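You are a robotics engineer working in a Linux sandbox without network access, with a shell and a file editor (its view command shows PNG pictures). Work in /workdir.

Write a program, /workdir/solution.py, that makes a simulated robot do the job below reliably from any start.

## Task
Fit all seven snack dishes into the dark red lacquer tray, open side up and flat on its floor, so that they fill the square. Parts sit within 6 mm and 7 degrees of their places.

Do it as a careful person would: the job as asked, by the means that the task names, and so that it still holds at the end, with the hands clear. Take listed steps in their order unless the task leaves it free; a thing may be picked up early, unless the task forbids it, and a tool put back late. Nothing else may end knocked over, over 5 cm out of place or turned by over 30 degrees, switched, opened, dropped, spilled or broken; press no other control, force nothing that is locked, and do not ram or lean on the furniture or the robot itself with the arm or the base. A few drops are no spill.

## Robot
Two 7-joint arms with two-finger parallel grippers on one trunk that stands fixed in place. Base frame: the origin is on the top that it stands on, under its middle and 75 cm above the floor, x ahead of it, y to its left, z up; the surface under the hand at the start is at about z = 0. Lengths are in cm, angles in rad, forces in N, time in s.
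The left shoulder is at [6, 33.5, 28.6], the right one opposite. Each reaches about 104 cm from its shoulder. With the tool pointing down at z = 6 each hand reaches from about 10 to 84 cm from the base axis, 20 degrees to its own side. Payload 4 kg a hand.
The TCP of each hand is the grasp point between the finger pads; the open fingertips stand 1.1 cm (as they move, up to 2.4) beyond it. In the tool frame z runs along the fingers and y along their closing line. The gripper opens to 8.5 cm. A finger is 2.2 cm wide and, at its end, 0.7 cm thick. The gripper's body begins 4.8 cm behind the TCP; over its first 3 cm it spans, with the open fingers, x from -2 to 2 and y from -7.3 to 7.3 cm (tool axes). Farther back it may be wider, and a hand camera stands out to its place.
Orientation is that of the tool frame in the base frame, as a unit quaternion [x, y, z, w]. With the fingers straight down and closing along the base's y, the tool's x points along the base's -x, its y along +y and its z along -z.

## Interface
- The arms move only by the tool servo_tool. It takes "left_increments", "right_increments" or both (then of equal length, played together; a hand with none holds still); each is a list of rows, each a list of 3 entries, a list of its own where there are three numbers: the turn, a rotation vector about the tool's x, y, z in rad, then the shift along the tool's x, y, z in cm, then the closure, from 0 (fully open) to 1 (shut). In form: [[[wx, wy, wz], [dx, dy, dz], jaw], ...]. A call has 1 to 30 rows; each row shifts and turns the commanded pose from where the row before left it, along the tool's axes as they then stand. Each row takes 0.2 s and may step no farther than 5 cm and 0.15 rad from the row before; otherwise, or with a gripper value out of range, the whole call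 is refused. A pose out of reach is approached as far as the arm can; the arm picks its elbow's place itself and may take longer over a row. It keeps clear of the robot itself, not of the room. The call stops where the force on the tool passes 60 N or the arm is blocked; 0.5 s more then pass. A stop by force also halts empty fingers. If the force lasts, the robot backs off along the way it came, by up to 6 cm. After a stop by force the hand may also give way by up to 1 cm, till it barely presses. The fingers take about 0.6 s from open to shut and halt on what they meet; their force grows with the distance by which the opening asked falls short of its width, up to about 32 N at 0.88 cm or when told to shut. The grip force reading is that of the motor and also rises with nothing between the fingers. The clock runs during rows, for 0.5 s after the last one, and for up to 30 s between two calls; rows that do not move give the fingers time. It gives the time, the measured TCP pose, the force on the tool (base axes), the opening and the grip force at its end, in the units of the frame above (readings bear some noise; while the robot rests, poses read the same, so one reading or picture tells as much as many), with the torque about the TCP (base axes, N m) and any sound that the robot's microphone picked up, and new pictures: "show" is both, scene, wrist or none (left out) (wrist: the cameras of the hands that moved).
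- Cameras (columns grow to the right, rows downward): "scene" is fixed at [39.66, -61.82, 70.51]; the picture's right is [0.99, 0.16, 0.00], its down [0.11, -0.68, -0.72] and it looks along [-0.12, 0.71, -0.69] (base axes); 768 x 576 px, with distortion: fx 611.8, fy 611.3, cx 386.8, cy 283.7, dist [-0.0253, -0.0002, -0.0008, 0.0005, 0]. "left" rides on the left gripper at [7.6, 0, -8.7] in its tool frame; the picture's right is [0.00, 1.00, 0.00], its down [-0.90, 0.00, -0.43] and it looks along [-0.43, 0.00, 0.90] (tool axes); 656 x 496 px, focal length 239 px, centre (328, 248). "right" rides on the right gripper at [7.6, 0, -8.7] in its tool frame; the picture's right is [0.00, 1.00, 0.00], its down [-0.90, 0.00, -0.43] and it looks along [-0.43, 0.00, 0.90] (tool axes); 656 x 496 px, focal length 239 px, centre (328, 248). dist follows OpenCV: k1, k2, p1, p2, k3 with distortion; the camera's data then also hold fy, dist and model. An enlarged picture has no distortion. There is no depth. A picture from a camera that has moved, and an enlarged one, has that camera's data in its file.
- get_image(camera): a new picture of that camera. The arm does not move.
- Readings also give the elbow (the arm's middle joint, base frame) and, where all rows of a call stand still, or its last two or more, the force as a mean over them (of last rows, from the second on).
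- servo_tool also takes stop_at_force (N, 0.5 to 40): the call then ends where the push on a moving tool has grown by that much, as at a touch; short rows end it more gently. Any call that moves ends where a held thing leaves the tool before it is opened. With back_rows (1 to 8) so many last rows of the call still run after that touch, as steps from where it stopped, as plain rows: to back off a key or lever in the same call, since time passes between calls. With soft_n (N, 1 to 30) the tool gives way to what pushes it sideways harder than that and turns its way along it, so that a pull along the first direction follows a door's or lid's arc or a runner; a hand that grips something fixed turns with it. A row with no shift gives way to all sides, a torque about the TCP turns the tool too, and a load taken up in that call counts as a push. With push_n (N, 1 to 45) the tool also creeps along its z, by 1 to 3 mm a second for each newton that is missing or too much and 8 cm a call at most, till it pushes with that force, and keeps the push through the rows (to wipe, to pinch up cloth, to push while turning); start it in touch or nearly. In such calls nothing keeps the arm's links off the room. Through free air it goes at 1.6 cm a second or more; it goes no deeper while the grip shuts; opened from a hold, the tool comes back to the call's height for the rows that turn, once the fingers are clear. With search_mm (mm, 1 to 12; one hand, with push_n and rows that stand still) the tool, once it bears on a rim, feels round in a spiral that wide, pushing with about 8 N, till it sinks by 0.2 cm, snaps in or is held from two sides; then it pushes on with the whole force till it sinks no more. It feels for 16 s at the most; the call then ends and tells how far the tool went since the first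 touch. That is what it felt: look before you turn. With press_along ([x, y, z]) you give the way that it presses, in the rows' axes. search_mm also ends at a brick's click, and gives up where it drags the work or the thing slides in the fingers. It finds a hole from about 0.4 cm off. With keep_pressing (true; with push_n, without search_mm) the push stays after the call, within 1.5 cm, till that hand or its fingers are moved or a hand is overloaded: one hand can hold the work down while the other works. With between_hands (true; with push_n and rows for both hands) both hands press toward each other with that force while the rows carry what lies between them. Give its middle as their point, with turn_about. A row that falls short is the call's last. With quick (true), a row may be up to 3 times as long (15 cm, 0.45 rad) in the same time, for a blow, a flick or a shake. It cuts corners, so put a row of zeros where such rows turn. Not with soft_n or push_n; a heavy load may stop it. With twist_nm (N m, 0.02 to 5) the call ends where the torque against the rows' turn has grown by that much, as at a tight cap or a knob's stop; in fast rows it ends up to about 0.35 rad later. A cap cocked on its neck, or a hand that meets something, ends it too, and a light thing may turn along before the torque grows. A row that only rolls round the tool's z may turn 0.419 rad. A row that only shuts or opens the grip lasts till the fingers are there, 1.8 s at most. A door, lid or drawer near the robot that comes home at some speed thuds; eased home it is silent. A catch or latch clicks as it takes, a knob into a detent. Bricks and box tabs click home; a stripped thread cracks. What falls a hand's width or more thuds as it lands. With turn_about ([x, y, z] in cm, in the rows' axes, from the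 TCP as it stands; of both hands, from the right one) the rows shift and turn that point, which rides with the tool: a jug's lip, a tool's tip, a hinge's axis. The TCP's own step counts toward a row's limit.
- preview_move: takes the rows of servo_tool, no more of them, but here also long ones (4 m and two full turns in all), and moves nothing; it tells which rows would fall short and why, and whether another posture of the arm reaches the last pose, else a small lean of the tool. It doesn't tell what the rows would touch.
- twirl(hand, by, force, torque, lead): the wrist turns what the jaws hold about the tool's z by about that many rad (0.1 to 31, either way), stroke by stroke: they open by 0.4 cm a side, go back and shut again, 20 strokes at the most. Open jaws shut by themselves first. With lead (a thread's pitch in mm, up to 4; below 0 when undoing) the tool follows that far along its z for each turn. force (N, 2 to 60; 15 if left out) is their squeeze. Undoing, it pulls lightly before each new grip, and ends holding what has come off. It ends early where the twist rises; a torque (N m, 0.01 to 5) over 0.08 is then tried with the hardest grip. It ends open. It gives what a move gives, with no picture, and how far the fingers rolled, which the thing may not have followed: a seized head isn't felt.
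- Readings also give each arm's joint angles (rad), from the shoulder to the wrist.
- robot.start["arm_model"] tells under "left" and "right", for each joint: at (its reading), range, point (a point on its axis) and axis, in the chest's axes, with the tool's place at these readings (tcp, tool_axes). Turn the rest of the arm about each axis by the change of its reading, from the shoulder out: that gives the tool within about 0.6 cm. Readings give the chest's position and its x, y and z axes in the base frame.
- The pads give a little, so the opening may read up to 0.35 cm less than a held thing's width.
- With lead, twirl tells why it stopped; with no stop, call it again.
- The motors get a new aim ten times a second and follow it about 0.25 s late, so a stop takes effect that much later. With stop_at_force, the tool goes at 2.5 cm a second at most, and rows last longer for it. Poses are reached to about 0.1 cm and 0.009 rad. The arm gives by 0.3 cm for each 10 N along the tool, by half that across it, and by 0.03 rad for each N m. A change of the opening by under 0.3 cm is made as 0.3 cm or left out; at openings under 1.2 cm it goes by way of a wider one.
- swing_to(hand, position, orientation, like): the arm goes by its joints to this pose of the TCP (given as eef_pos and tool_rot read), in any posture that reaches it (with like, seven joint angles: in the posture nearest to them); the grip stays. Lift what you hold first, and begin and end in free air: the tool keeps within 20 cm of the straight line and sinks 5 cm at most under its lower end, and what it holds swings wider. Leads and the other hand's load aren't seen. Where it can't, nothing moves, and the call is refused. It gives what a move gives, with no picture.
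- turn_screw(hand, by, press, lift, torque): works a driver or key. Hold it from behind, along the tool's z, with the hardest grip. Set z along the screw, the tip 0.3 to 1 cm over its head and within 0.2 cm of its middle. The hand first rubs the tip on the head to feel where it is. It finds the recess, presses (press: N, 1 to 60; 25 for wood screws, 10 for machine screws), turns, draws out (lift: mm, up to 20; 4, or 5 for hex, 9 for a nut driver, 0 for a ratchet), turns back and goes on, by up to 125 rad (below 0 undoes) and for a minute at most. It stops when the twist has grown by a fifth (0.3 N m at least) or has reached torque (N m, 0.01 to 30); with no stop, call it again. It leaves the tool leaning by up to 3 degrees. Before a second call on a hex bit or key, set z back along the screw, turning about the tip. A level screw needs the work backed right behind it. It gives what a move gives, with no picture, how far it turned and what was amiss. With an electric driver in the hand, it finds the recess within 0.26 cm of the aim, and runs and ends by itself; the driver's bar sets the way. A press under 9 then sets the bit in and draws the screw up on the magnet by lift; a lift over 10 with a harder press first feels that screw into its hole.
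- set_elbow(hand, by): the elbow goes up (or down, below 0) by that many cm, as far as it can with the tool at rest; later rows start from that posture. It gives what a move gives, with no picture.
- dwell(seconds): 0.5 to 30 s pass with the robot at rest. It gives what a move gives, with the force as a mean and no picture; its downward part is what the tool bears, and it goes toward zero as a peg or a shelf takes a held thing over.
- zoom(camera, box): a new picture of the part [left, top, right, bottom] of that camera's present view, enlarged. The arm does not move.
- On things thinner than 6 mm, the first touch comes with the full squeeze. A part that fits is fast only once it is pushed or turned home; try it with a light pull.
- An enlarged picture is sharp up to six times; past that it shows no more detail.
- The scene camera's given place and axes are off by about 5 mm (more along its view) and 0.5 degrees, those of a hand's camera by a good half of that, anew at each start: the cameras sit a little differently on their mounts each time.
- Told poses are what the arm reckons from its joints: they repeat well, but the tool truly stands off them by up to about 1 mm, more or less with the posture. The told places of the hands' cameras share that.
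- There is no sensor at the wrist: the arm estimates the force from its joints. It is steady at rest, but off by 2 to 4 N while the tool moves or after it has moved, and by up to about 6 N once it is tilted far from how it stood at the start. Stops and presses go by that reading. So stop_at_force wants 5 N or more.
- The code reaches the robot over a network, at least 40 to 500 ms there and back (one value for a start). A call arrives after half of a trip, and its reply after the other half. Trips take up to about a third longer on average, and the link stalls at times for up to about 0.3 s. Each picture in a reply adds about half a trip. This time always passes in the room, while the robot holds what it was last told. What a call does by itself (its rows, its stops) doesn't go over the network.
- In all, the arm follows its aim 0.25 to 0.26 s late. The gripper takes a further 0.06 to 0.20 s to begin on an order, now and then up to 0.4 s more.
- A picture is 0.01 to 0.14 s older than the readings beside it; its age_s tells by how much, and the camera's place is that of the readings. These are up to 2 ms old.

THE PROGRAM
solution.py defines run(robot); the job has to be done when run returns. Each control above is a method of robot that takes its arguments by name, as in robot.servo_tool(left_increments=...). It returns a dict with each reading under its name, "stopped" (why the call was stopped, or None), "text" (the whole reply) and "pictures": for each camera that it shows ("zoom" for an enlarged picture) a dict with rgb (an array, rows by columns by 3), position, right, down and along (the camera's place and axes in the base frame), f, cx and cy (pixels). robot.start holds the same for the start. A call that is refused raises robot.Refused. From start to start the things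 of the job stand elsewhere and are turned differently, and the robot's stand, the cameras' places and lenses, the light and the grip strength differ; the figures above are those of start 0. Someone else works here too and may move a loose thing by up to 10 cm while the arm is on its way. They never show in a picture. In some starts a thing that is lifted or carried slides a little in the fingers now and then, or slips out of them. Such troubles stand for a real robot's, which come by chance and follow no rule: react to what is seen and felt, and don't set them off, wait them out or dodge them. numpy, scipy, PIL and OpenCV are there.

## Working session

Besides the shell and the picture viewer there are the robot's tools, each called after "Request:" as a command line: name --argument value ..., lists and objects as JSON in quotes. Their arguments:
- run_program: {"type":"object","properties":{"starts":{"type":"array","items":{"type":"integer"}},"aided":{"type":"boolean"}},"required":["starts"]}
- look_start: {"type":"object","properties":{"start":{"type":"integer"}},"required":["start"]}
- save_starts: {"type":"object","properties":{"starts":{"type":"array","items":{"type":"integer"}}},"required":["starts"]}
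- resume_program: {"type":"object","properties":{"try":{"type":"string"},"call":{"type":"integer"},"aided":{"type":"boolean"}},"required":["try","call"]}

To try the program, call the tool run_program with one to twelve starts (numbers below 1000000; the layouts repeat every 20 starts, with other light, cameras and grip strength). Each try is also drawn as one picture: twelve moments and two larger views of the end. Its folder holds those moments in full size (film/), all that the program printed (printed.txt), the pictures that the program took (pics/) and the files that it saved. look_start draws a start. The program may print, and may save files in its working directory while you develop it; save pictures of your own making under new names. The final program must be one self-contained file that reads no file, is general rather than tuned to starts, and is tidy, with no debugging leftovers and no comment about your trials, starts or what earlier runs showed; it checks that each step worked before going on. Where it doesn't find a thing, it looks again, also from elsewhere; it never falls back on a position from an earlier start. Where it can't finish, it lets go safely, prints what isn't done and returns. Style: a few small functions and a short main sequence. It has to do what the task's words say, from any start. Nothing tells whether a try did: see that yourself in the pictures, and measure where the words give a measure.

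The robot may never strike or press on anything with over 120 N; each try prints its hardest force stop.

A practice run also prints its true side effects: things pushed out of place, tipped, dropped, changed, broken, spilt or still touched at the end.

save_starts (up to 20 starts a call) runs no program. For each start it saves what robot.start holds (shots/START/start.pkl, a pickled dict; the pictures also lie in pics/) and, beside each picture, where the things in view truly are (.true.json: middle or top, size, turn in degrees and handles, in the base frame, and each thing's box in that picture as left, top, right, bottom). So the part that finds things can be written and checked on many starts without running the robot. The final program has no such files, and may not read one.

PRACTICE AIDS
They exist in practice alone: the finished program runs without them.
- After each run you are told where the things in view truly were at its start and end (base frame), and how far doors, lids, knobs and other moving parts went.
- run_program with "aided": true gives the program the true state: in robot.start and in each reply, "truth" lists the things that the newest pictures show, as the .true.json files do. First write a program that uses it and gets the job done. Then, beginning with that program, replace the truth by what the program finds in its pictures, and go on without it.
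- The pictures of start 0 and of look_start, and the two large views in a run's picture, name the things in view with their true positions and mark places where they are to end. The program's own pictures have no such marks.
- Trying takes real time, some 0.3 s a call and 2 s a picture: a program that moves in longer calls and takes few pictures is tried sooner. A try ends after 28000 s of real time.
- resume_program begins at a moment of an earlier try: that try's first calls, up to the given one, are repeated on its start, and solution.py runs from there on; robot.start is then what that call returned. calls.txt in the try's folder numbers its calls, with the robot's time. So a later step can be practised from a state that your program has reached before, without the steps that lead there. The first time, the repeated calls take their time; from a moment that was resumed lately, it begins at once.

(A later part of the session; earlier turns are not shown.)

View /workdir/dev/m.png

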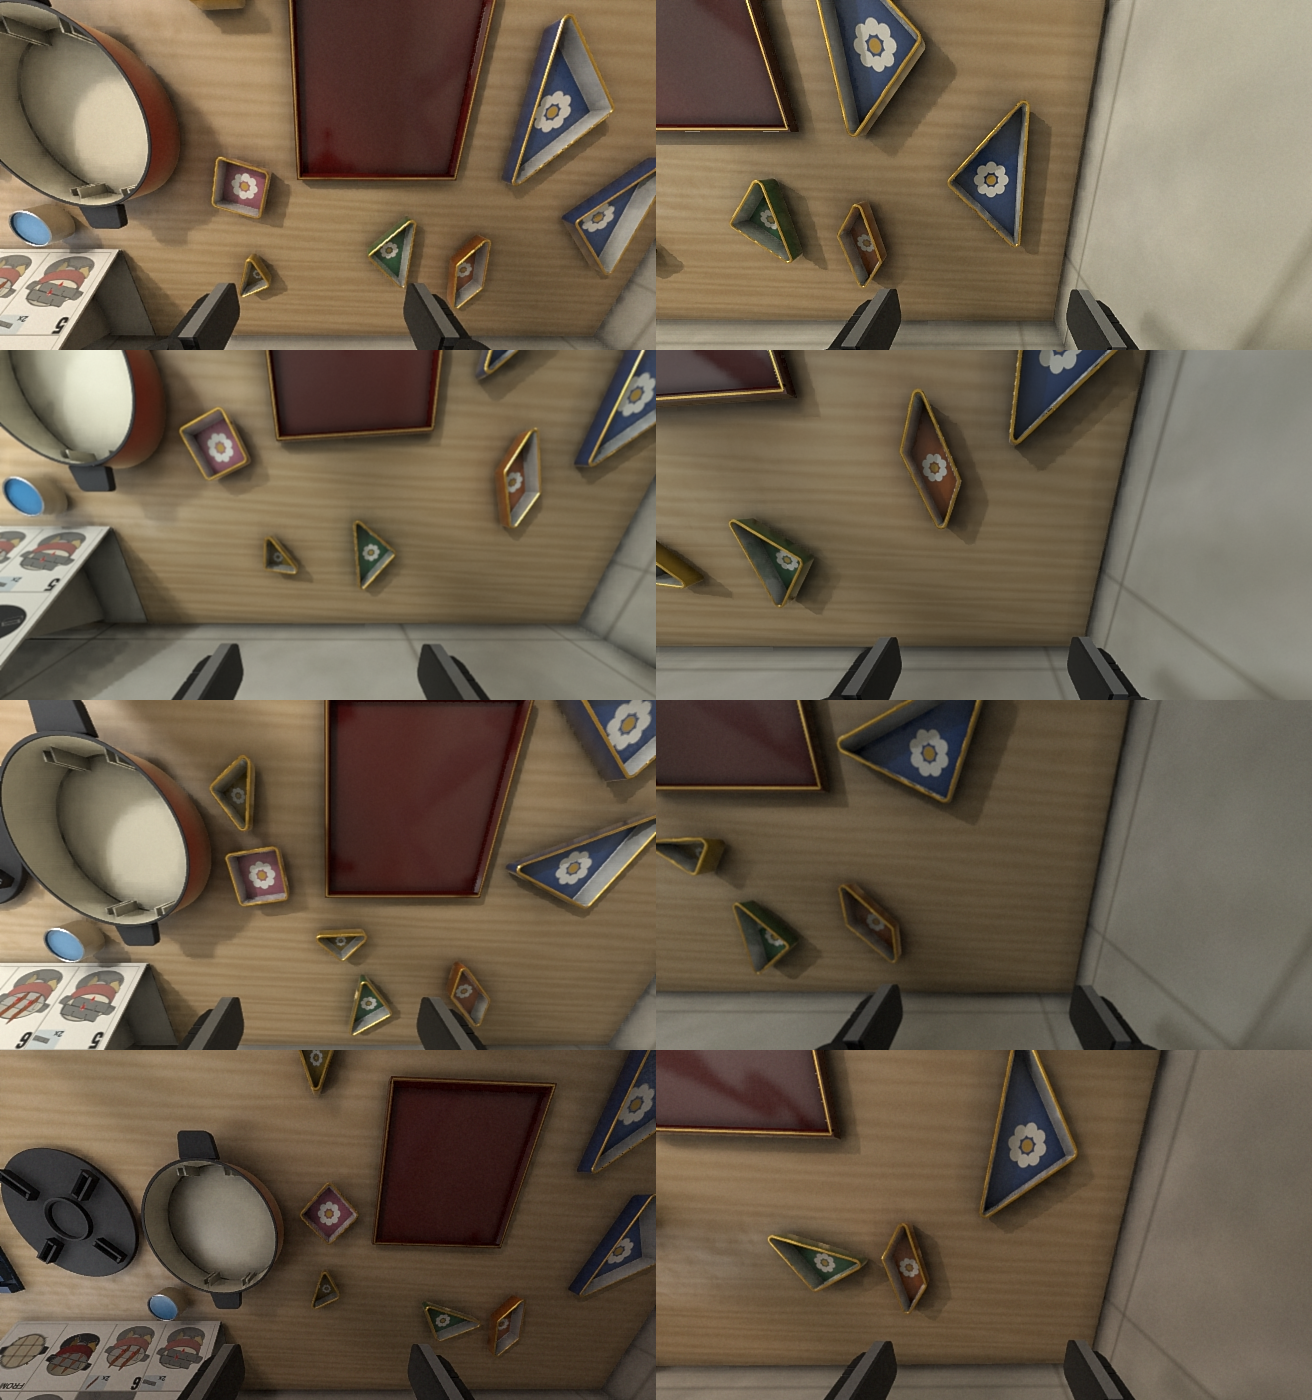

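View /workdir/runs/002_start17/pics/000_scene.png

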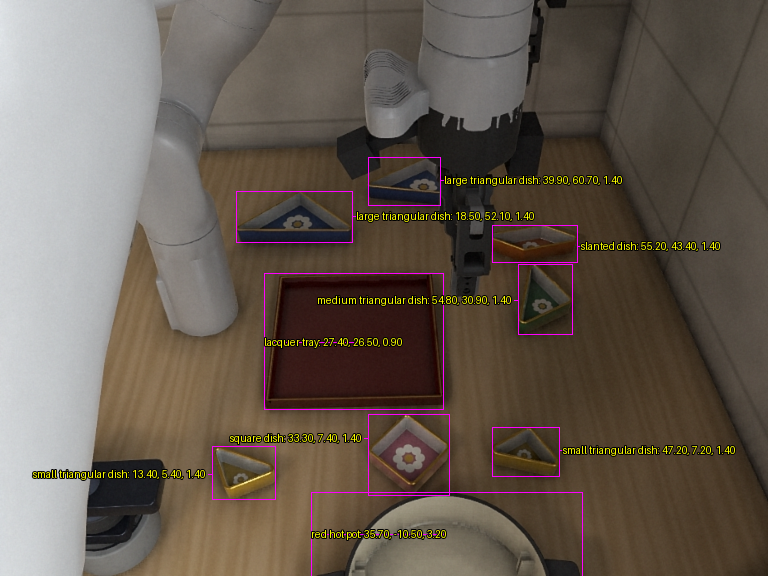

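```bash
cd /workdir; cat > solution.py <<'E'
import numpy as np, pickle, time
from scipy.spatial.transform import Rotation as Rot
LOG=[]
def down(yaw, tilt=0):
    return Rot.from_euler('z',yaw)*Rot.from_quat([0,1,0,0])*Rot.from_euler('y',tilt)
class A:
    def __init__(s,robot): s.r=robot; s.st=dict(robot.start); s.jaw={'left':0,'right':0}
    def pose(s,h): return np.array(s.st[h+'_eef_pos']),Rot.from_quat(s.st[h+'_tool_rot'])
    def go(s,h,p,R=None,jaw=None,step=3,**kw):
        p0,R0=s.pose(h); p=np.array(p,float)
        if R is None: R=R0
        if jaw is not None: s.jaw[h]=jaw
        w=(R0.inv()*R).as_rotvec()
        n=int(max(1,np.ceil(np.linalg.norm(p-p0)/step),np.ceil(np.linalg.norm(w)/.14)))
        rows=[[list(w/n),list((R0*Rot.from_rotvec(w*i/n)).inv().apply((p-p0)/n)),s.jaw[h]] for i in range(n)]
        o=s.r.servo_tool(**{h+'_increments':rows},**kw); s.st.update(o)
        p1,R1=s.pose(h)
        print(h,'t',o['time'],'to',p.round(2),'err',(p1-p).round(3),(R.inv()*R1).as_rotvec().round(4),'F',o[h+'_force'],'T',o[h+'_ft_torque'],'open',o[h+'_opening'],o[h+'_gripper_force'],o['stopped'],o[h+'_joint angles'])
        return o
    def snap(s,h,name,box=None):
        o=s.r.get_image(camera=h) if box is None else s.r.zoom(camera=h,box=box)
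        LOG.append((name,h,dict(s.st,pictures=None),o))
        print(name,list(o.keys()),{k:(v if k!='rgb' else v.shape) for p in o['pictures'].values() for k,v in p.items()})
def run(robot):
    a=A(robot); h='right'
    print(robot.start['truth'])
    a.go(h,[38,-22,16],down(0),jaw=.8); a.snap(h,'a')
    a.snap(h,'az',[228,60,428,210])
    a.go(h,[38,-22,8],down(0),jaw=.8); a.snap(h,'b')
    a.snap(h,'bz',[218,40,438,210])
    yaw=np.radians(134-180+90)
    c=np.array([31.8,-23.3]); n=np.array([-np.sin(yaw),np.cos(yaw)])
    g=c+n*3.4
    a.go(h,[*g,8],down(yaw),jaw=.78); a.snap(h,'c')
    a.go(h,[*g,4.0],down(yaw),stop_at_force=8); a.snap(h,'d')
    a.go(h,[*g,4.0],down(yaw),jaw=1); a.snap(h,'e')
    a.go(h,[*g,9.0],down(yaw)); a.snap(h,'f'); a.snap(h,'fz',[128,100,528,400]); a.snap('scene','fs'); a.snap('scene','fsz',[250,250,520,520])
    print(robot.dwell(seconds=1)['text'])
    a.go(h,[29,-4,9.0],down(0)); a.snap(h,'g')
    o=a.go(h,[29,-4,3.0],down(0),stop_at_force=6,step=.5); print(o['text']); a.snap(h,'h')
    a.go(h,a.pose(h)[0],jaw=.84)
    a.go(h,[29,-4,12.0],down(0)); a.snap(h,'i')
    a.go(h,[32,-4,22.0],down(0,-.44)); a.snap(h,'j')
    a.go(h,[42,-4,10.0],down(0)); a.snap(h,'k'); a.snap(h,'kz',[400,100,600,300])
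    print(robot.preview_move(right_increments=[[[0,0,2],[0,0,0],.8],[[0,0,2],[0,0,0],.8],[[0,0,2],[0,0,0],.8]]))
    print(robot.preview_move(right_increments=[[[0,0,-2],[0,0,0],.8],[[0,0,-2],[0,0,0],.8],[[0,0,-2],[0,0,0],.8]]))
    pickle.dump(LOG,open('log.pkl','wb'))
E
```

```text
(no output)
```

Request:
run_program --starts '[0]' --aided true

```text
start 0: the program ran to its end; ended at 25 s after 32 calls; force stops 0; side effects: none; picture: runs/003_start0/film.png
truly, at the start (base frame, cm): lacquer tray middle [29.1, -4.3, 0.9], turned -88.0 degrees; large triangular dish middle [40.6, 15.1, 1.4], turned 9.0 degrees; large triangular dish middle [47.3, 34.0, 1.4], turned 155.0 degrees; small triangular dish middle [11.4, -15.5, 1.4], turned -21.0 degrees; square dish middle [31.8, -23.3, 1.4], turned 134.0 degrees; small triangular dish middle [57.3, -14.0, 1.4], turned -105.0 degrees; slanted dish middle [60.2, 7.1, 1.4], turned 106.0 degrees; medium triangular dish middle [47.1, -8.8, 1.4], turned -85.0 degrees; red hot pot middle [35.7, -40.5, 3.2], turned 0.0 degrees
truly, at the end (base frame, cm): lacquer tray middle [29.1, -4.3, 0.9], turned -88.0 degrees; large triangular dish middle [40.6, 15.1, 1.4], turned 9.0 degrees; large triangular dish middle [47.3, 34.0, 1.4], turned 155.0 degrees; small triangular dish middle [11.4, -15.5, 1.4], turned -21.0 degrees; square dish middle [28.9, -7.3, 2.1], turned 90.0 degrees; small triangular dish middle [57.3, -14.0, 1.4], turned -105.0 degrees; slanted dish middle [60.2, 7.1, 1.4], turned 106.0 degrees; medium triangular dish middle [47.1, -8.8, 1.4], turned -85.0 degrees; red hot pot middle [35.7, -40.5, 3.2], turned 0.0 degrees
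oot_top_z': [0.0, 2.8]}, {'name': 'small triangular dish', 'centre': [11.4, -15.5, 1.4], 'size': [7.8, 4.6, 2.8], 'yaw': -21.0, 'tilt': 0, 'foot_top_z': [0.0, 2.8]}, {'name': 'square dish', 'centre': [28.9, -7.3, 2.1], 'size': [7.1, 7.1, 2.8], 'yaw': 90.0, 'tilt': 0, 'foot_top_z': [0.7, 3.5]}, {'name': 'small triangular dish', 'centre': [57.3, -14.0, 1.4], 'size': [7.8, 4.6, 2.8], 'yaw': -105.0, 'tilt': 0, 'foot_top_z': [0.0, 2.8]}, {'name': 'slanted dish', 'centre': [60.2, 7.1, 1.4], 'size': [13.0, 5.0, 2.8], 'yaw': 106.0, 'tilt': 0, 'foot_top_z': [0.0, 2.8]}, {'name': 'medium triangular dish', 'centre': [47.1, -8.8, 1.4], 'size': [12.1, 6.8, 2.8], 'yaw': -85.0, 'tilt': 0, 'foot_top_z': [0.0, 2.8]}, {'name': 'red hot pot', 'centre': [35.7, -40.5, 3.2], 'size': [26.4, 20.1, 6.4], 'yaw': 0.0, 'tilt': 0, 'foot_top_z': [0.0, 6.4]}], 'pictures': {}}
{'stopped': None, 'text': 'right hand would fall short: row 1, 2, 3 (row 1: joint 6, 7 at its end (1 is at the shoulder); short by 0.0 cm and 0.297 rad; another posture of the arm reaches the last pose)', 'right hand would fall short': 'row 1, 2, 3 (row 1: joint 6, 7 at its end (1 is at the shoulder); short by 0.0 cm and 0.297 rad; another posture of the arm reaches the last pose)', 'truth': [{'name': 'lacquer tray', 'centre': [29.1, -4.3, 0.9], 'size': [22.5, 22.5, 1.8], 'yaw': -88.0, 'tilt': 0, 'foot_top_z': [0.0, 1.8]}, {'name': 'large triangular dish', 'centre': [40.6, 15.1, 1.4], 'size': [18.2, 9.8, 2.8], 'yaw': 9.0, 'tilt': 0, 'foot_top_z': [0.0, 2.8]}, {'name': 'large triangular dish', 'centre': [47.3, 34.0, 1.4], 'size': [18.2, 9.8, 2.8], 'yaw': 155.0, 'tilt': 0, 'foot_top_z': [0.0, 2.8]}, {'name': 'small triangular dish', 'centre': [11.4, -15.5, 1.4], 'size': [7.8, 4.6, 2.8], 'yaw': -21.0, 'tilt': 0, 'foot_top_z': [0.0,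 2.8]}, {'name': 'square dish', 'centre': [28.9, -7.3, 2.1], 'size': [7.1, 7.1, 2.8], 'yaw': 90.0, 'tilt': 0, 'foot_top_z': [0.7, 3.5]}, {'name': 'small triangular dish', 'centre': [57.3, -14.0, 1.4], 'size': [7.8, 4.6, 2.8], 'yaw': -105.0, 'tilt': 0, 'foot_top_z': [0.0, 2.8]}, {'name': 'slanted dish', 'centre': [60.2, 7.1, 1.4], 'size': [13.0, 5.0, 2.8], 'yaw': 106.0, 'tilt': 0, 'foot_top_z': [0.0, 2.8]}, {'name': 'medium triangular dish', 'centre': [47.1, -8.8, 1.4], 'size': [12.1, 6.8, 2.8], 'yaw': -85.0, 'tilt': 0, 'foot_top_z': [0.0, 2.8]}, {'name': 'red hot pot', 'centre': [35.7, -40.5, 3.2], 'size': [26.4, 20.1, 6.4], 'yaw': 0.0, 'tilt': 0, 'foot_top_z': [0.0, 6.4]}], 'pictures': {}}
```

```bash
cd /workdir; ls runs/003_start0 runs/003_start0/pics; cut -c1-420 runs/003_start0/printed.txt | grep -v "^[a-z]* \['stopped" ; grep "^az\|^kz\|^fsz" runs/003_start0/printed.txt; head -8 runs/003_start0/calls.txt | cut -c1-200
```

```text
runs/003_start0:
calls.txt
film
film.png
log.pkl
pics
printed.txt
solution.py

runs/003_start0/pics:
000_left.json
000_left.png
000_right.json
000_right.png
000_scene.json
000_scene.png
002_right.json
002_right.png
003_zoom.json
003_zoom.png
005_right.json
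005_right.png
006_zoom.json
006_zoom.png
009_right.json
009_right.png
011_right.json
011_right.png
013_right.json
013_right.png
015_right.json
015_right.png
017_zoom.json
017_zoom.png
018_scene.json
018_scene.png
019_zoom.json
019_zoom.png
022_right.json
022_right.png
025_right.json
025_right.png
028_right.json
028_right.png
030_right.json
030_right.png
033_right.json
033_right.png
034_zoom.json
034_zoom.png
[{'name': 'lacquer tray', 'centre': [29.1, -4.3, 0.9], 'size': [22.5, 22.5, 1.8], 'yaw': -88.0, 'tilt': 0, 'foot_top_z': [0.0, 1.8]}, {'name': 'large triangular dish', 'centre': [40.6, 15.1, 1.4], 'size': [18.2, 9.8, 2.8], 'yaw': 9.0, 'tilt': 0, 'foot_top_z': [0.0, 2.8]}, {'name': 'large triangular dish', 'centre': [47.3, 34.0, 1.4], 'size': [18.2, 9.8, 2.8], 'yaw': 155.0, 'tilt': 0, 'foot_top_z': [0.0, 2.8]}, {'name
right t 2.0 to [ 38. -22.  16.] err [-0.06 -0.03 -0.06] [ 0.     0.002 -0.002] F [-2.8, 0.2, 2.1] T [0.27, -0.42, -0.08] open 1.68 0.1 None [-0.206, 0.36, -0.679, 2.058, 0.304, 0.826, 2.492]
right t 3.6 to [ 38. -22.   8.] err [ 0.01  0.06 -0.01] [ 0.    -0.002  0.   ] F [-3.6, -2.6, 2.1] T [0.6, -0.5, 0.08] open 1.68 0.1 None [-0.07, 0.525, -0.539, 2.162, 0.496, 0.574, 2.311]
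right t 5.8 to [ 29.44 -20.85   8.  ] err [0.012 0.014 0.   ] [ 0.0011  0.0026 -0.0009] F [-2.0, -0.6, 1.4] T [0.25, -0.1, -0.06] open 1.95 0.1 None [-0.089, 0.466, -0.733, 2.382, 0.681, 0.501, 2.704]
right t 8.1 to [ 29.44 -20.85   4.  ] err [ 0.032 -0.026 -0.03 ] [0.0004 0.0045 0.0017] F [-2.4, -3.4, 2.0] T [0.77, -0.27, 0.06] open 1.95 0.2 None [0.084, 0.562, -0.515, 2.423, 0.89, 0.344, 2.515]
right t 9.6 to [ 29.44 -20.85   4.  ] err [-0.018  0.004  0.12 ] [ 0.0011 -0.0082  0.0017] F [-2.5, -3.3, 3.1] T [0.66, -0.57, -0.03] open 0.36 27.4 None [0.093, 0.55, -0.504, 2.435, 0.904, 0.326, 2.501]
right t 10.8 to [ 29.44 -20.85   9.  ] err [-0.028 -0.006 -0.07 ] [-0.0056 -0.0022  0.0017] F [-1.4, -2.2, -0.6] T [0.54, -0.13, 0.01] open 0.36 27.8 None [-0.152, 0.452, -0.799, 2.372, 0.648, 0.538, 2.738]
time: 13.0
left_eef_pos: [40.8, 21.32, 28.19]
left_tool_rot: [0.0, 1.0, 0.0, 0.001]
left_force: [0.0, -0.1, 0.1]
left_mean force: [0.03, -0.11, -0.03]
left_ft_torque: [0.0, 0.02, -0.04]
left_opening: 8.53
left_gripper_force: 0.1
left_joint angles: [-0.009, 0.195, -0.396, 1.742, 0.08, 1.218, 2.731]
left_elbow: [13.88, 33.71, 69.9]
right_eef_pos: [29.43, -20.86, 8.92]
right_tool_rot: [-0.374, 0.928, 0.002, 0.0]
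right_force: [-1.6, -2.2, -0.4]
right_mean force: [-1.61, -2.19, -0.44]
right_ft_torque: [0.44, -0.11, -0.01]
right_opening: 0.36
right_gripper_force: 27.1
right_joint angles: [-0.152, 0.452, -0.799, 2.37, 0.648, 0.538, 2.737]
right_elbow: [23.69, -36.4, 66.59]
chest position: [-0.01, 0.02, 28.58]
chest axes: [[1.0, 0.0, 0.0], [0.0, 1.0, 0.0], [0.0, 0.0, 1.0]]
right t 14.8 to [29. -4.  9.] err [-0.02 -0.01 -0.08] [-0.002 -0.002 -0.004] F [-3.2, -2.0, -0.8] T [0.32, -0.6, -0.1] open 0.36 27.5 None [0.517, 0.545, -0.524, 2.056, 0.445, 0.648, 1.806]
right t 17.5 to [29. -4.  3.] err [ 0.02 -0.04  1.95] [ 0.006 -0.004  0.004] F [0.0, -1.4, 2.2] T [0.5, -0.19, -0.03] open 0.36 27.5 stopped in row 10 (right hand): the force on the tool changed by as much as was asked; the commanded pose now lies on the row's line, as far along as the tool got [0.581, 0.628, -0.445, 2.086, 0.527, 0.541, 1.724]
time: 17.5
left_eef_pos: [40.8, 21.32, 28.18]
left_tool_rot: [0.0, 1.0, 0.0, 0.0]
left_force: [0.1, 0.0, 0.1]
left_ft_torque: [-0.03, 0.04, -0.03]
left_opening: 8.53
left_gripper_force: 0.1
left_joint angles: [-0.009, 0.195, -0.398, 1.742, 0.08, 1.218, 2.731]
left_elbow: [13.9, 33.7, 69.91]
right_eef_pos: [29.02, -4.04, 4.95]
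right_tool_rot: [0.002, 1.0, -0.003, 0.002]
right_force: [0.0, -1.4, 2.2]
right_ft_torque: [0.5, -0.19, -0.03]
right_opening: 0.36
right_gripper_force: 27.5
right_joint angles: [0.581, 0.628, -0.445, 2.086, 0.527, 0.541, 1.724]
right_elbow: [26.81, -19.99, 62.78]
right joints allow a turn about the tool's z of: [6.283, -1.92]
chest position: [-0.01, 0.02, 28.58]
chest axes: [[1.0, 0.0, 0.0], [0.0, 1.0, 0.0], [0.0, 0.0, 1.0]]
stopped in row 10 (right hand): the force on the tool changed by as much as was asked; the commanded pose now lies on the row's line, as far along as the tool got
right t 19.2 to [29.02 -4.04  4.95] err [0.   0.04 0.02] [ 0.     0.006 -0.002] F [0.3, -1.1, 1.0] T [0.29, -0.1, -0.13] open 1.41 0.1 None [0.576, 0.632, -0.45, 2.08, 0.524, 0.548, 1.731]
right t 20.4 to [29. -4. 12.] err [-0.08  0.05  0.03] [ 0.002 -0.004  0.002] F [-0.9, -0.4, -0.7] T [0.17, -0.18, 0.1] open 1.41 0.0 None [0.469, 0.489, -0.588, 2.019, 0.4, 0.747, 1.838]
right t 22.1 to [32. -4. 22.] err [0.1  0.03 0.04] [-0.0087  0.0005 -0.0022] F [-2.2, -2.5, 1.0] T [0.51, -0.28, 0.11] open 1.41 0.1 None [0.717, 0.209, -0.501, 2.07, 0.707, 0.841, 1.475]
right t 24.2 to [42. -4. 10.] err [-0.07 -0.15 -0.13] [0.006 0.006 0.002] F [-2.7, 0.4, 1.5] T [0.04, -0.33, -0.08] open 1.41 0.1 None [0.321, 0.688, -0.55, 1.733, 0.454, 0.859, 2.066]
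{'stopped': None, 'text': 'every row is in reach', 'every row is in reach': '', 'truth': [{'name': 'lacquer tray', 'centre': [29.1, -4.3, 0.9], 'size': [22.5, 22.5, 1.8], 'yaw': -88.0, 'tilt': 0, 'foot_top_z': [0.0, 1.8]}, {'name': 'large triangular dish', 'centre': [40.6, 15.1, 1.4], 'size': [18.2, 9.8, 2.8], 'yaw': 9.0, 'tilt': 0, 'foot_top_z': [0.0, 2.8]}, {'name': 'large triangular dish', 'centre': [47.3, 34.0, 1
{'stopped': None, 'text': 'right hand would fall short: row 1, 2, 3 (row 1: joint 6, 7 at its end (1 is at the shoulder); short by 0.0 cm and 0.297 rad; another posture of the arm reaches the last pose)', 'right hand would fall short': 'row 1, 2, 3 (row 1: joint 6, 7 at its end (1 is at the shoulder); short by 0.0 cm and 0.297 rad; another posture of the arm reaches the last pose)', 'truth': [{'name': 'lacquer tray',
az ['stopped', 'text', '3.28 times; it has an f, cx and cy of its own', 'truth', 'pictures'] {'position': array([ 30.3 , -22.02,  24.64]), 'right': array([-4.e-04,  1.e+00, -2.e-04]), 'down': array([9.032e-01, 5.000e-04, 4.294e-01]), 'along': array([ 0.4294, -0.    , -0.9032]), 'f': 784.9, 'cx': 328.0, 'cy': 618.6, 'age_s': 0.042, 'rgb': (496, 656, 3)}
fsz ['stopped', 'text', '2.12 times; it has an f, cx and cy of its own', 'truth', 'pictures'] {'position': array([ 39.66, -61.82,  70.51]), 'right': array([0.9865, 0.1637, 0.    ]), 'down': array([ 0.1129, -0.6808, -0.7237]), 'along': array([-0.1184,  0.714 , -0.6901]), 'f': 1296.5, 'cx': 387.9, 'cy': 71.4, 'age_s': 0.083, 'rgb': (576, 768, 3)}
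kz ['stopped', 'text', '2.48 times; it has an f, cx and cy of its own', 'truth', 'pictures'] {'position': array([34.38, -4.11, 18.48]), 'right': array([ 0.0029,  1.    , -0.0045]), 'down': array([ 9.040e-01, -8.000e-04,  4.273e-01]), 'along': array([ 0.4273, -0.0054, -0.904 ]), 'f': 593.5, 'cx': -98.6, 'cy': 367.0, 'age_s': 0.024, 'rgb': (496, 656, 3)}
1 2.0 s servo_tool
2 2.1 s get_image
3 2.2 s zoom
4 3.6 s servo_tool
5 3.7 s get_image
6 3.9 s zoom
7 5.8 s servo_tool
8 5.9 s get_image
```

View /workdir/runs/003_start0/film.png

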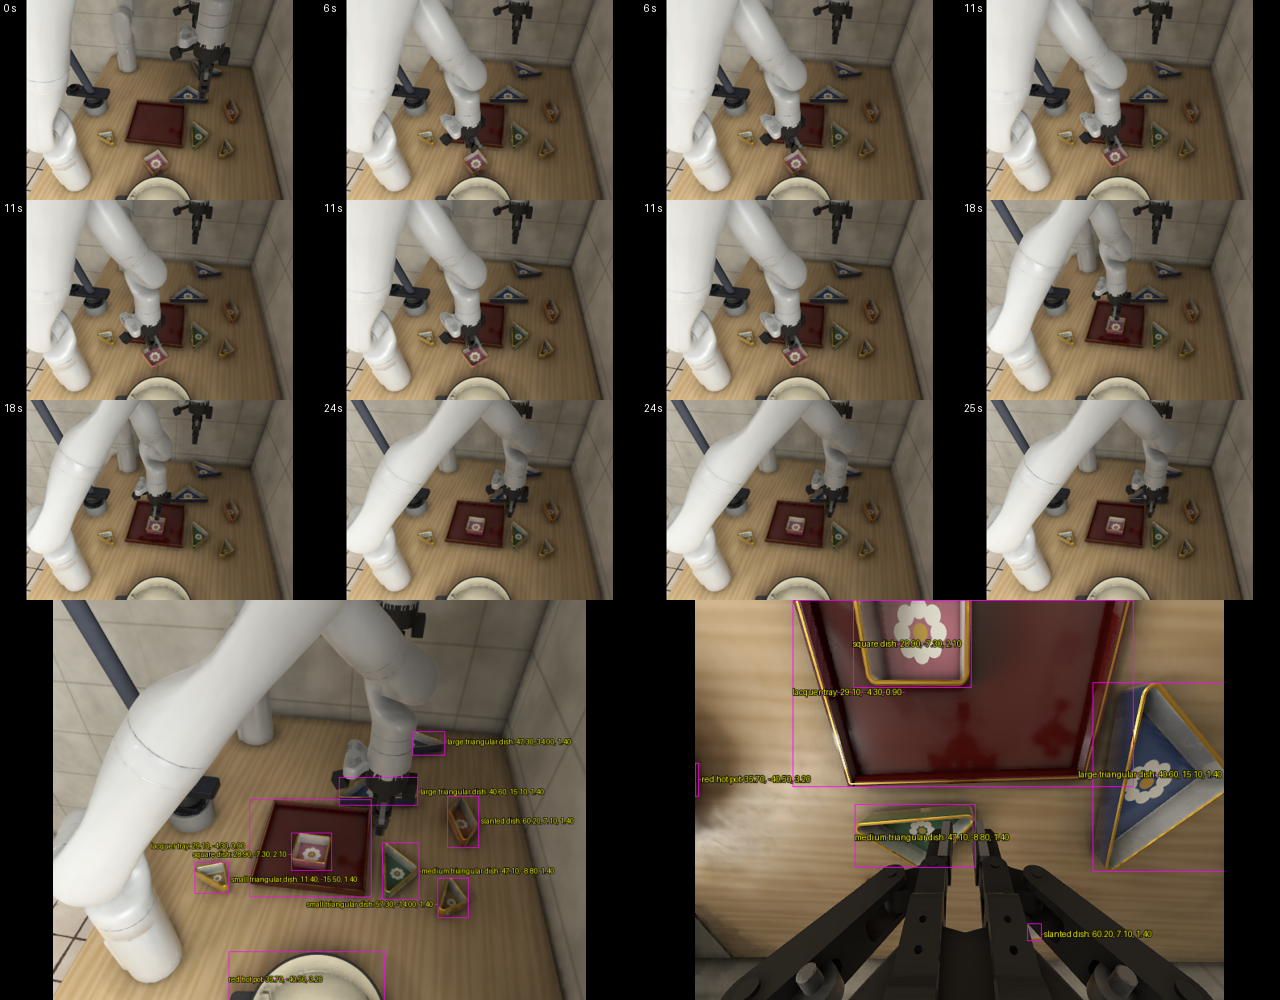

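```bash
cd /workdir; cat > dev/grid.py <<'E'
import sys,cv2,numpy as np
out=sys.argv[1]; cols=int(sys.argv[2]); sc=float(sys.argv[3])
ims=[cv2.resize(cv2.imread(f),(int(656*sc),int(496*sc)),interpolation=cv2.INTER_AREA) for f in sys.argv[4:]]
for im,f in zip(ims,sys.argv[4:]): cv2.putText(im,f.split('/')[-1][:-4],(4,14),0,.45,(0,255,255),1)
while len(ims)%cols: ims.append(ims[0]*0)
cv2.imwrite(out,np.vstack([np.hstack(ims[i:i+cols]) for i in range(0,len(ims),cols)]))
E
cd runs/003_start0/pics; python ../../../dev/grid.py /workdir/dev/m.png 2 1 003_zoom.png 006_zoom.png 015_right.png 017_zoom.png 019_zoom.png 034_zoom.png; python ../../../dev/grid.py /workdir/dev/m1.png 2 1 009_right.png 011_right.png 025_right.png 030_right.png
```

```text
(no output)
```

View /workdir/dev/m.png

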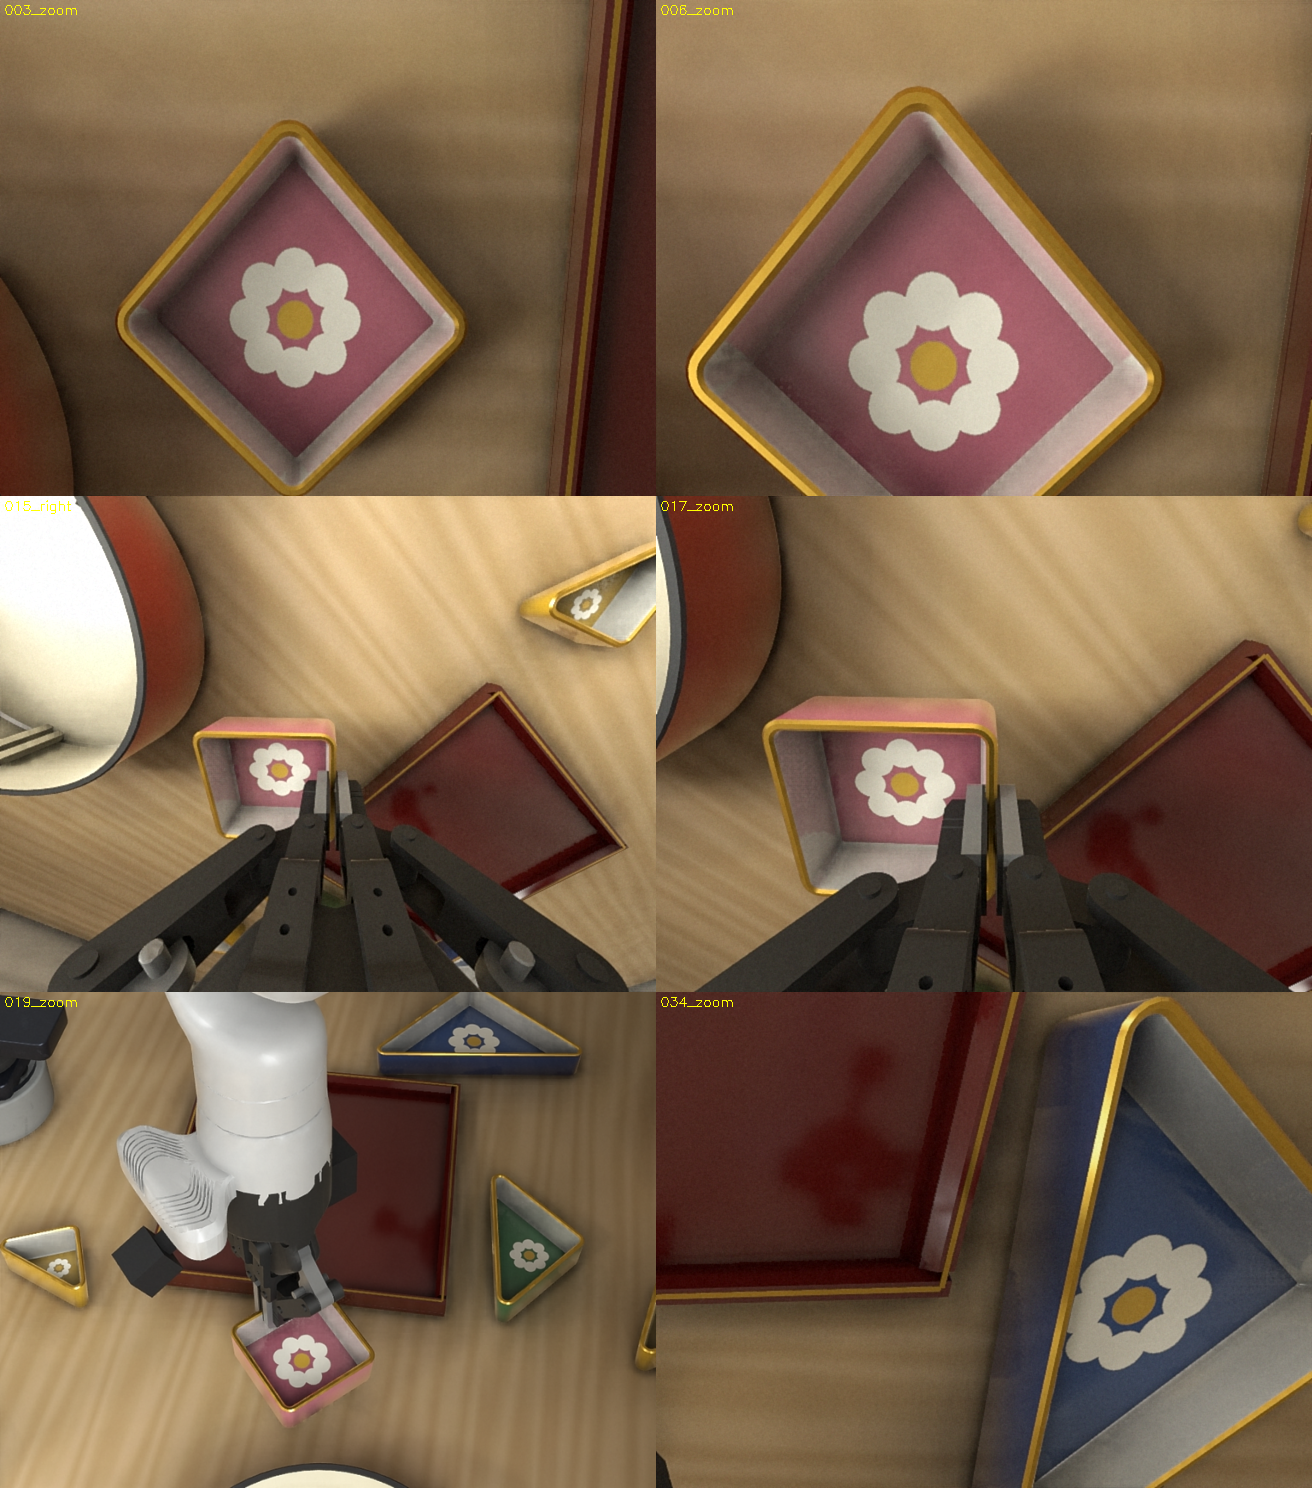

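View /workdir/dev/m1.png

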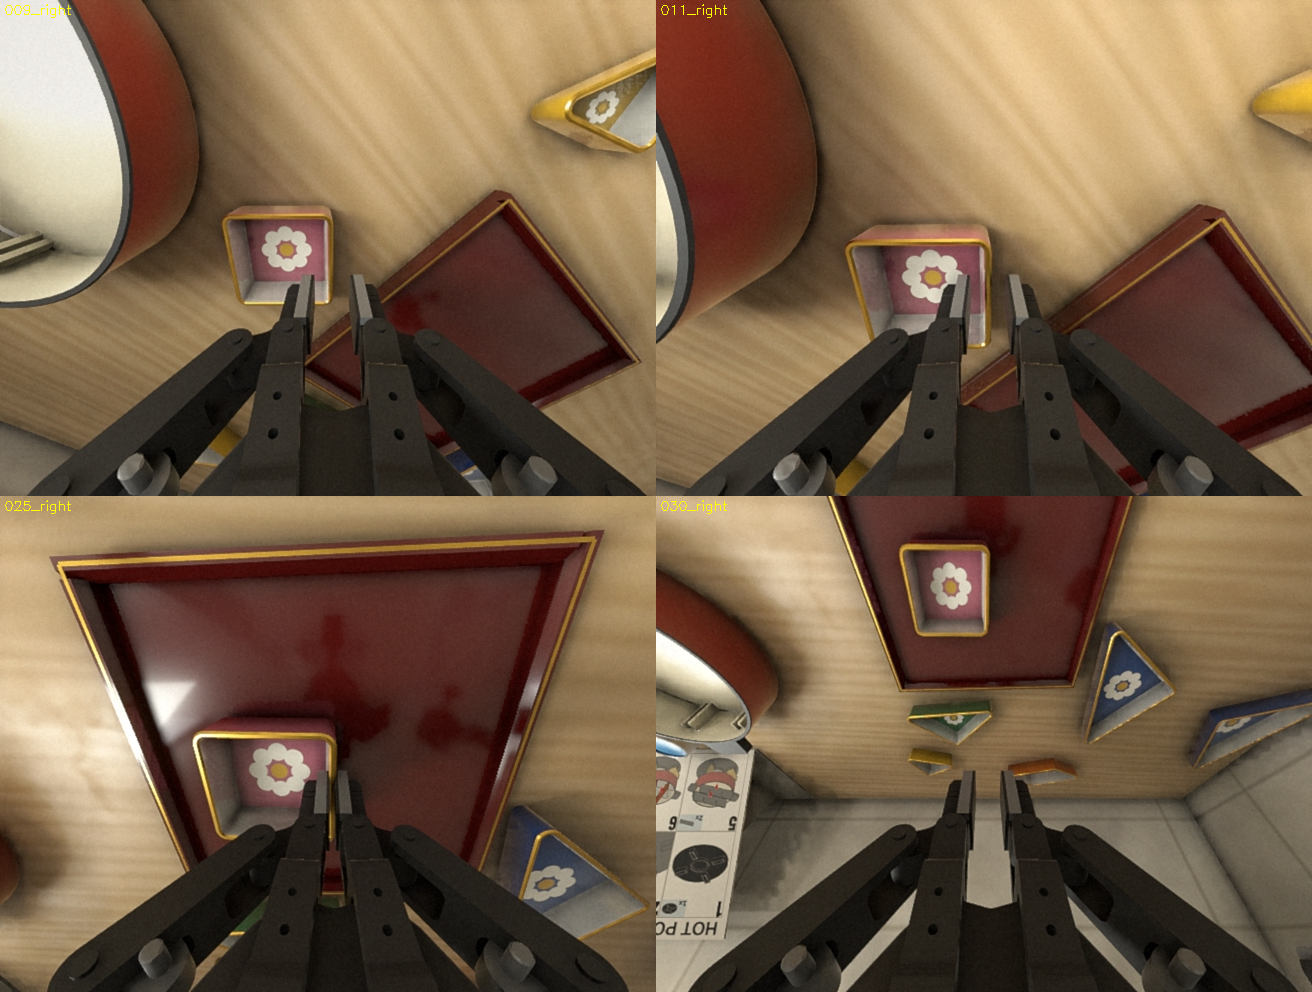

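```bash
cd /workdir; cat > dev/lib.py <<'E'
import pickle,json,glob,numpy as np,cv2
def start(i): return pickle.load(open(f'/workdir/shots/{i}/start.pkl','rb'))
def truth(i):
    d={}
    for c in ['scene','left','right']:
        for t in json.load(open(f'/workdir/shots/{i}/pics/000_{c}.true.json'))['things']:
            d[(t['name'],tuple(t['centre']))]=t
    return list(d.values())
def loadpic(f):
    p=json.load(open(f[:-4]+'.json'))
    p={k:(np.array(v) if isinstance(v,list) else v) for k,v in p.items()}
    p['rgb']=cv2.imread(f)[:,:,::-1].copy(); return p
def proj(p,P):
    q=(P-p['position'])@np.array([p['right'],p['down'],p['along']]).T
    u=q[...,:2]/np.maximum(q[...,2:],1e-3)
    if 'dist' in p:
        r=(u**2).sum(-1,keepdims=True); u=u*(1+p['dist'][0]*r+p['dist'][1]*r*r)
    return u*p['f']+[p['cx'],p['cy']]
def ortho(p,z,x0,x1,y0,y1,res,img=None):
    X,Y=np.meshgrid(np.arange(x0,x1,res),np.arange(y0,y1,res),indexing='ij')
    u=proj(p,np.stack([X,Y,X*0+z],-1)).astype(np.float32)
    return cv2.remap(p['rgb'] if img is None else img,u[...,0],u[...,1],cv2.INTER_LINEAR)
E
cat > dev/t1.py <<'E'
from lib import *
rows=[]
for i in [0,2,13,17]:
    s=start(i); r=[]
    for c in ['scene','left','right']:
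        o=ortho(s['pictures'][c],0,-15,85,-55,85,.3)[:,:,::-1].copy()
        for v in range(-10,85,10): cv2.putText(o,str(v),(0,int((v+15)/.3)+3),0,.3,(0,255,255)); 
        for v in range(-50,85,10): cv2.putText(o,'|'+str(v),(int((v+55)/.3)-1,10),0,.3,(0,255,255))
        r.append(o)
    rows.append(np.hstack(r))
cv2.imwrite('m.png',np.vstack(rows))
E
cd dev; python t1.py
```

```text
(no output)
```

View /workdir/dev/m.png

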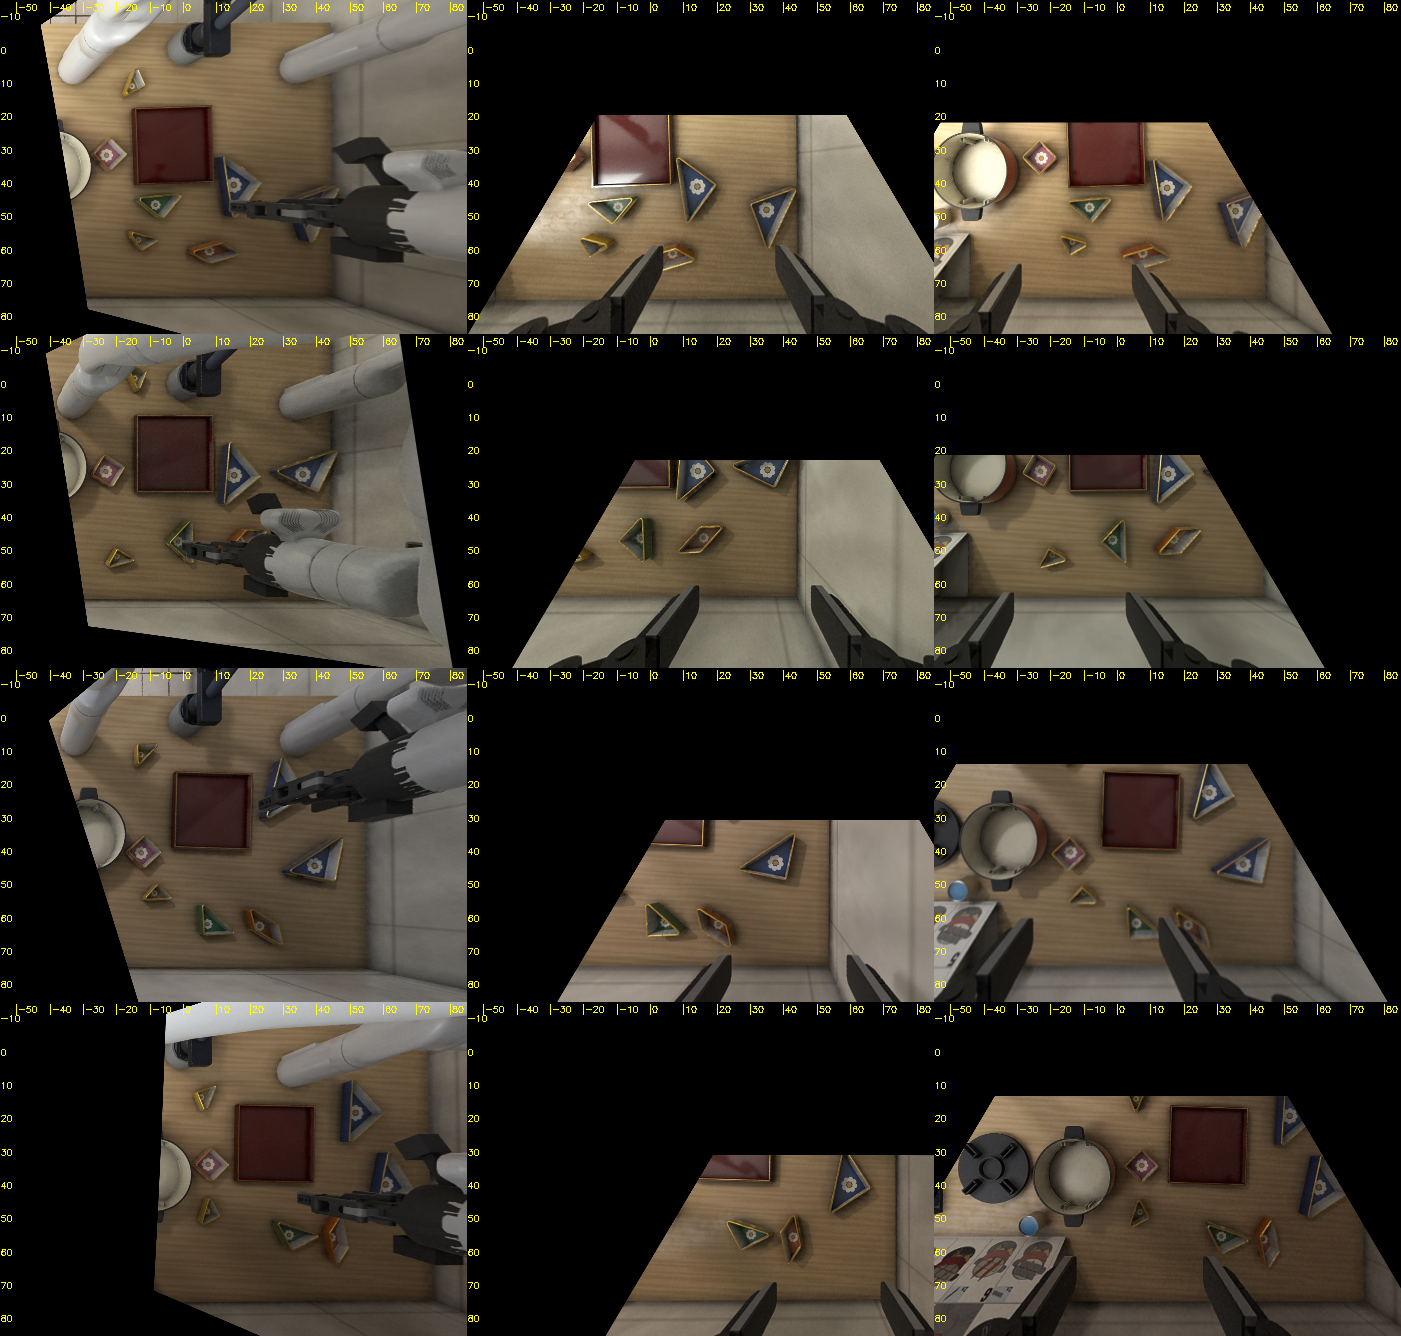

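```bash
cd /workdir; cat > solution.py <<'E'
import numpy as np, pickle, time
from scipy.spatial.transform import Rotation as Rot
LOG=[]
def wrap(a): return (a+np.pi)%(2*np.pi)-np.pi
def down(yaw, tilt=0):
    return Rot.from_euler('z',yaw)*Rot.from_quat([0,1,0,0])*Rot.from_euler('y',tilt)
class Arm:
    def __init__(s,robot,h):
        s.r=robot; s.h=h; s.st=dict(robot.start); s.jaw=0; s.m=robot.start['arm_model'][h]
        s.chest=np.array(robot.start['chest position'])
        s.sh=np.array(s.m['point'][1])+s.chest; s.sg=np.sign(s.m['axis'][6][2])
    def fk(s,q):
        p=np.array(s.m['tcp']); R=Rot.from_matrix(np.array(s.m['tool_axes']).T)
        for j in range(6,-1,-1):
            T=Rot.from_rotvec(np.array(s.m['axis'][j])*(q[j]-s.m['at'][j])); c=np.array(s.m['point'][j])
            p=c+T.apply(p-c); R=T*R
        return p+s.chest,R
    def pose(s): return np.array(s.st[s.h+'_eef_pos']),Rot.from_quat(s.st[s.h+'_tool_rot'])
    def q(s): return np.array(s.st[s.h+'_joint angles'])
    def az(s,p): return np.arctan2(p[1]-s.sh[1],p[0]-s.sh[0])
    def rep(s,o,p,R,tag=''):
        s.st.update(o); p1,R1=s.pose(); h=s.h
        e=np.array(o[h+'_elbow'])-s.sh; a=s.az(p1)
        print(h,tag,'t',o['time'],np.round(p,1),'err',(p1-p).round(2),(R.inv()*R1).as_rotvec().round(3),'side',round(-e[0]*np.sin(a)+e[1]*np.cos(a),1),o[h+'_elbow'],o['stopped'],o[h+'_joint angles'])
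    def swing(s,q):
        p,R=s.fk(q)
        try: o=s.r.swing_to(hand=s.h,position=list(p),orientation=list(R.as_quat()),like=list(q))
        except s.r.Refused as e: print('REFUSED',e); return
        s.rep(o,p,R,'swing')
    def park(s): s.swing([-.15 if s.h=='right' else .15,-.25,0,1.5,0,.9,s.q()[6]])
    def ready(s): s.swing([.4,.1,0,1.75,0,np.pi-1.85,np.clip(s.q()[6],-2.6,2.6)])
    def go(s,p,rho,jaw=None,**kw):
        p0,R0=s.pose(); p=np.array(p,float)
        if jaw is not None: s.jaw=jaw
        y=R0.apply([0,1,0]); yaw0=np.arctan2(-y[0],y[1])
        q7=s.sg*s.q()[6]; rho0=q7+wrap(yaw0-s.az(p0)-np.pi-q7)
        n=int(max(1,np.ceil(np.linalg.norm(p-p0)/3.5),np.ceil((abs(rho-rho0)+abs(s.az(p)-s.az(p0)))/.12)))
        rows=[]; pa,Ra=p0,R0
        for i in range(1,n+1):
            t=i/n; pb=p0+(p-p0)*t; Rb=down(s.az(pb)+np.pi+rho0+(rho-rho0)*t)
            rows.append([list((Ra.inv()*Rb).as_rotvec()),list(Ra.inv().apply(pb-pa)),s.jaw]); pa,Ra=pb,Rb
        for i in range(0,n,30):
            o=s.r.servo_tool(**{s.h+'_increments':rows[i:i+30]},**kw)
        s.rep(o,p,Ra,'rho %.2f'%rho)
        return o
    def snap(s,name,box=None):
        o=s.r.get_image(camera=s.h) if box is None else s.r.zoom(camera=s.h,box=box)
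        pic=list(o['pictures'].values())[0]
        LOG.append(dict(name=name,hand=s.h,pic=pic,pose=(s.st[s.h+'_eef_pos'],s.st[s.h+'_tool_rot']),truth=o['truth']))
        for t in o['truth']: TRUTH[(t['name'],tuple(t['centre']))]=t
    def look(s,P,z,rho):
        p=np.array([P[0],P[1],z],float)
        for _ in range(3):
            yaw=s.az(p)+np.pi+rho; p[:2]=P[:2]+(7.6-.1*(z+6))*np.array([np.cos(yaw),np.sin(yaw)])
        s.go(p,rho)
TRUTH={}
def run(robot):
    L,R=Arm(robot,'left'),Arm(robot,'right')
    T=robot.start['truth']
    for t in T: TRUTH[(t['name'],tuple(t['centre']))]=t
    c=np.array([t for t in T if 'tray' in t['name']][0]['centre'])
    L.park(); R.ready(); R.go(R.pose()[0],2.4,jaw=0)
    for P in [(22,-18),(-12,-18),(22,8)]:
        R.look(c[:2]+P,26,2.0); R.snap('survey')
    for rho in [2.4,.8,-.8]:
        R.look(c,16,rho); R.snap('cal')
    R.go(R.pose()[0],-.8,jaw=.75)
    done=set()
    for A in (R,L):
        if A is L:
            R.park(); L.ready(); L.go(L.pose()[0],-2.4,jaw=0)
            for P in [(22,22),(0,24)]:
                L.look(c[:2]+P,26,-2.0); L.snap('survey')
            for rho in [-2.4,-.8,.8]:
                L.look(c,16,rho); L.snap('cal')
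            L.go(L.pose()[0],.8,jaw=.75)
        for k,t in list(TRUTH.items()):
            if 'dish' not in t['name'] or k in done: continue
            P=np.array(t['centre']); d=np.linalg.norm(P[:2]-A.sh[:2])
            if not 28<d<62 or P[1]>c[1]+33 or P[0]>c[0]+31: continue
            done.add(k)
            rho=2.0 if A is R else -2.0
            A.go([*P[:2],14],rho); A.snap('hover')
            A.go([*P[:2],7],rho); A.snap('low'); A.snap('lowzoom',[128,100,528,400])
            A.go([*P[:2],14],rho)
    p=L.pose()[0]
    for d in [(.1,0,0),(0,0,0),(0,.05,0),(0,0,0),(0,0,-3),(0,0,0)]:
        p=p+d; L.go(p,-2.0)
    pickle.dump(dict(log=LOG,truth=list(TRUTH.values()),start=robot.start),open('log.pkl','wb'))
E
```

```text
(no output)
```

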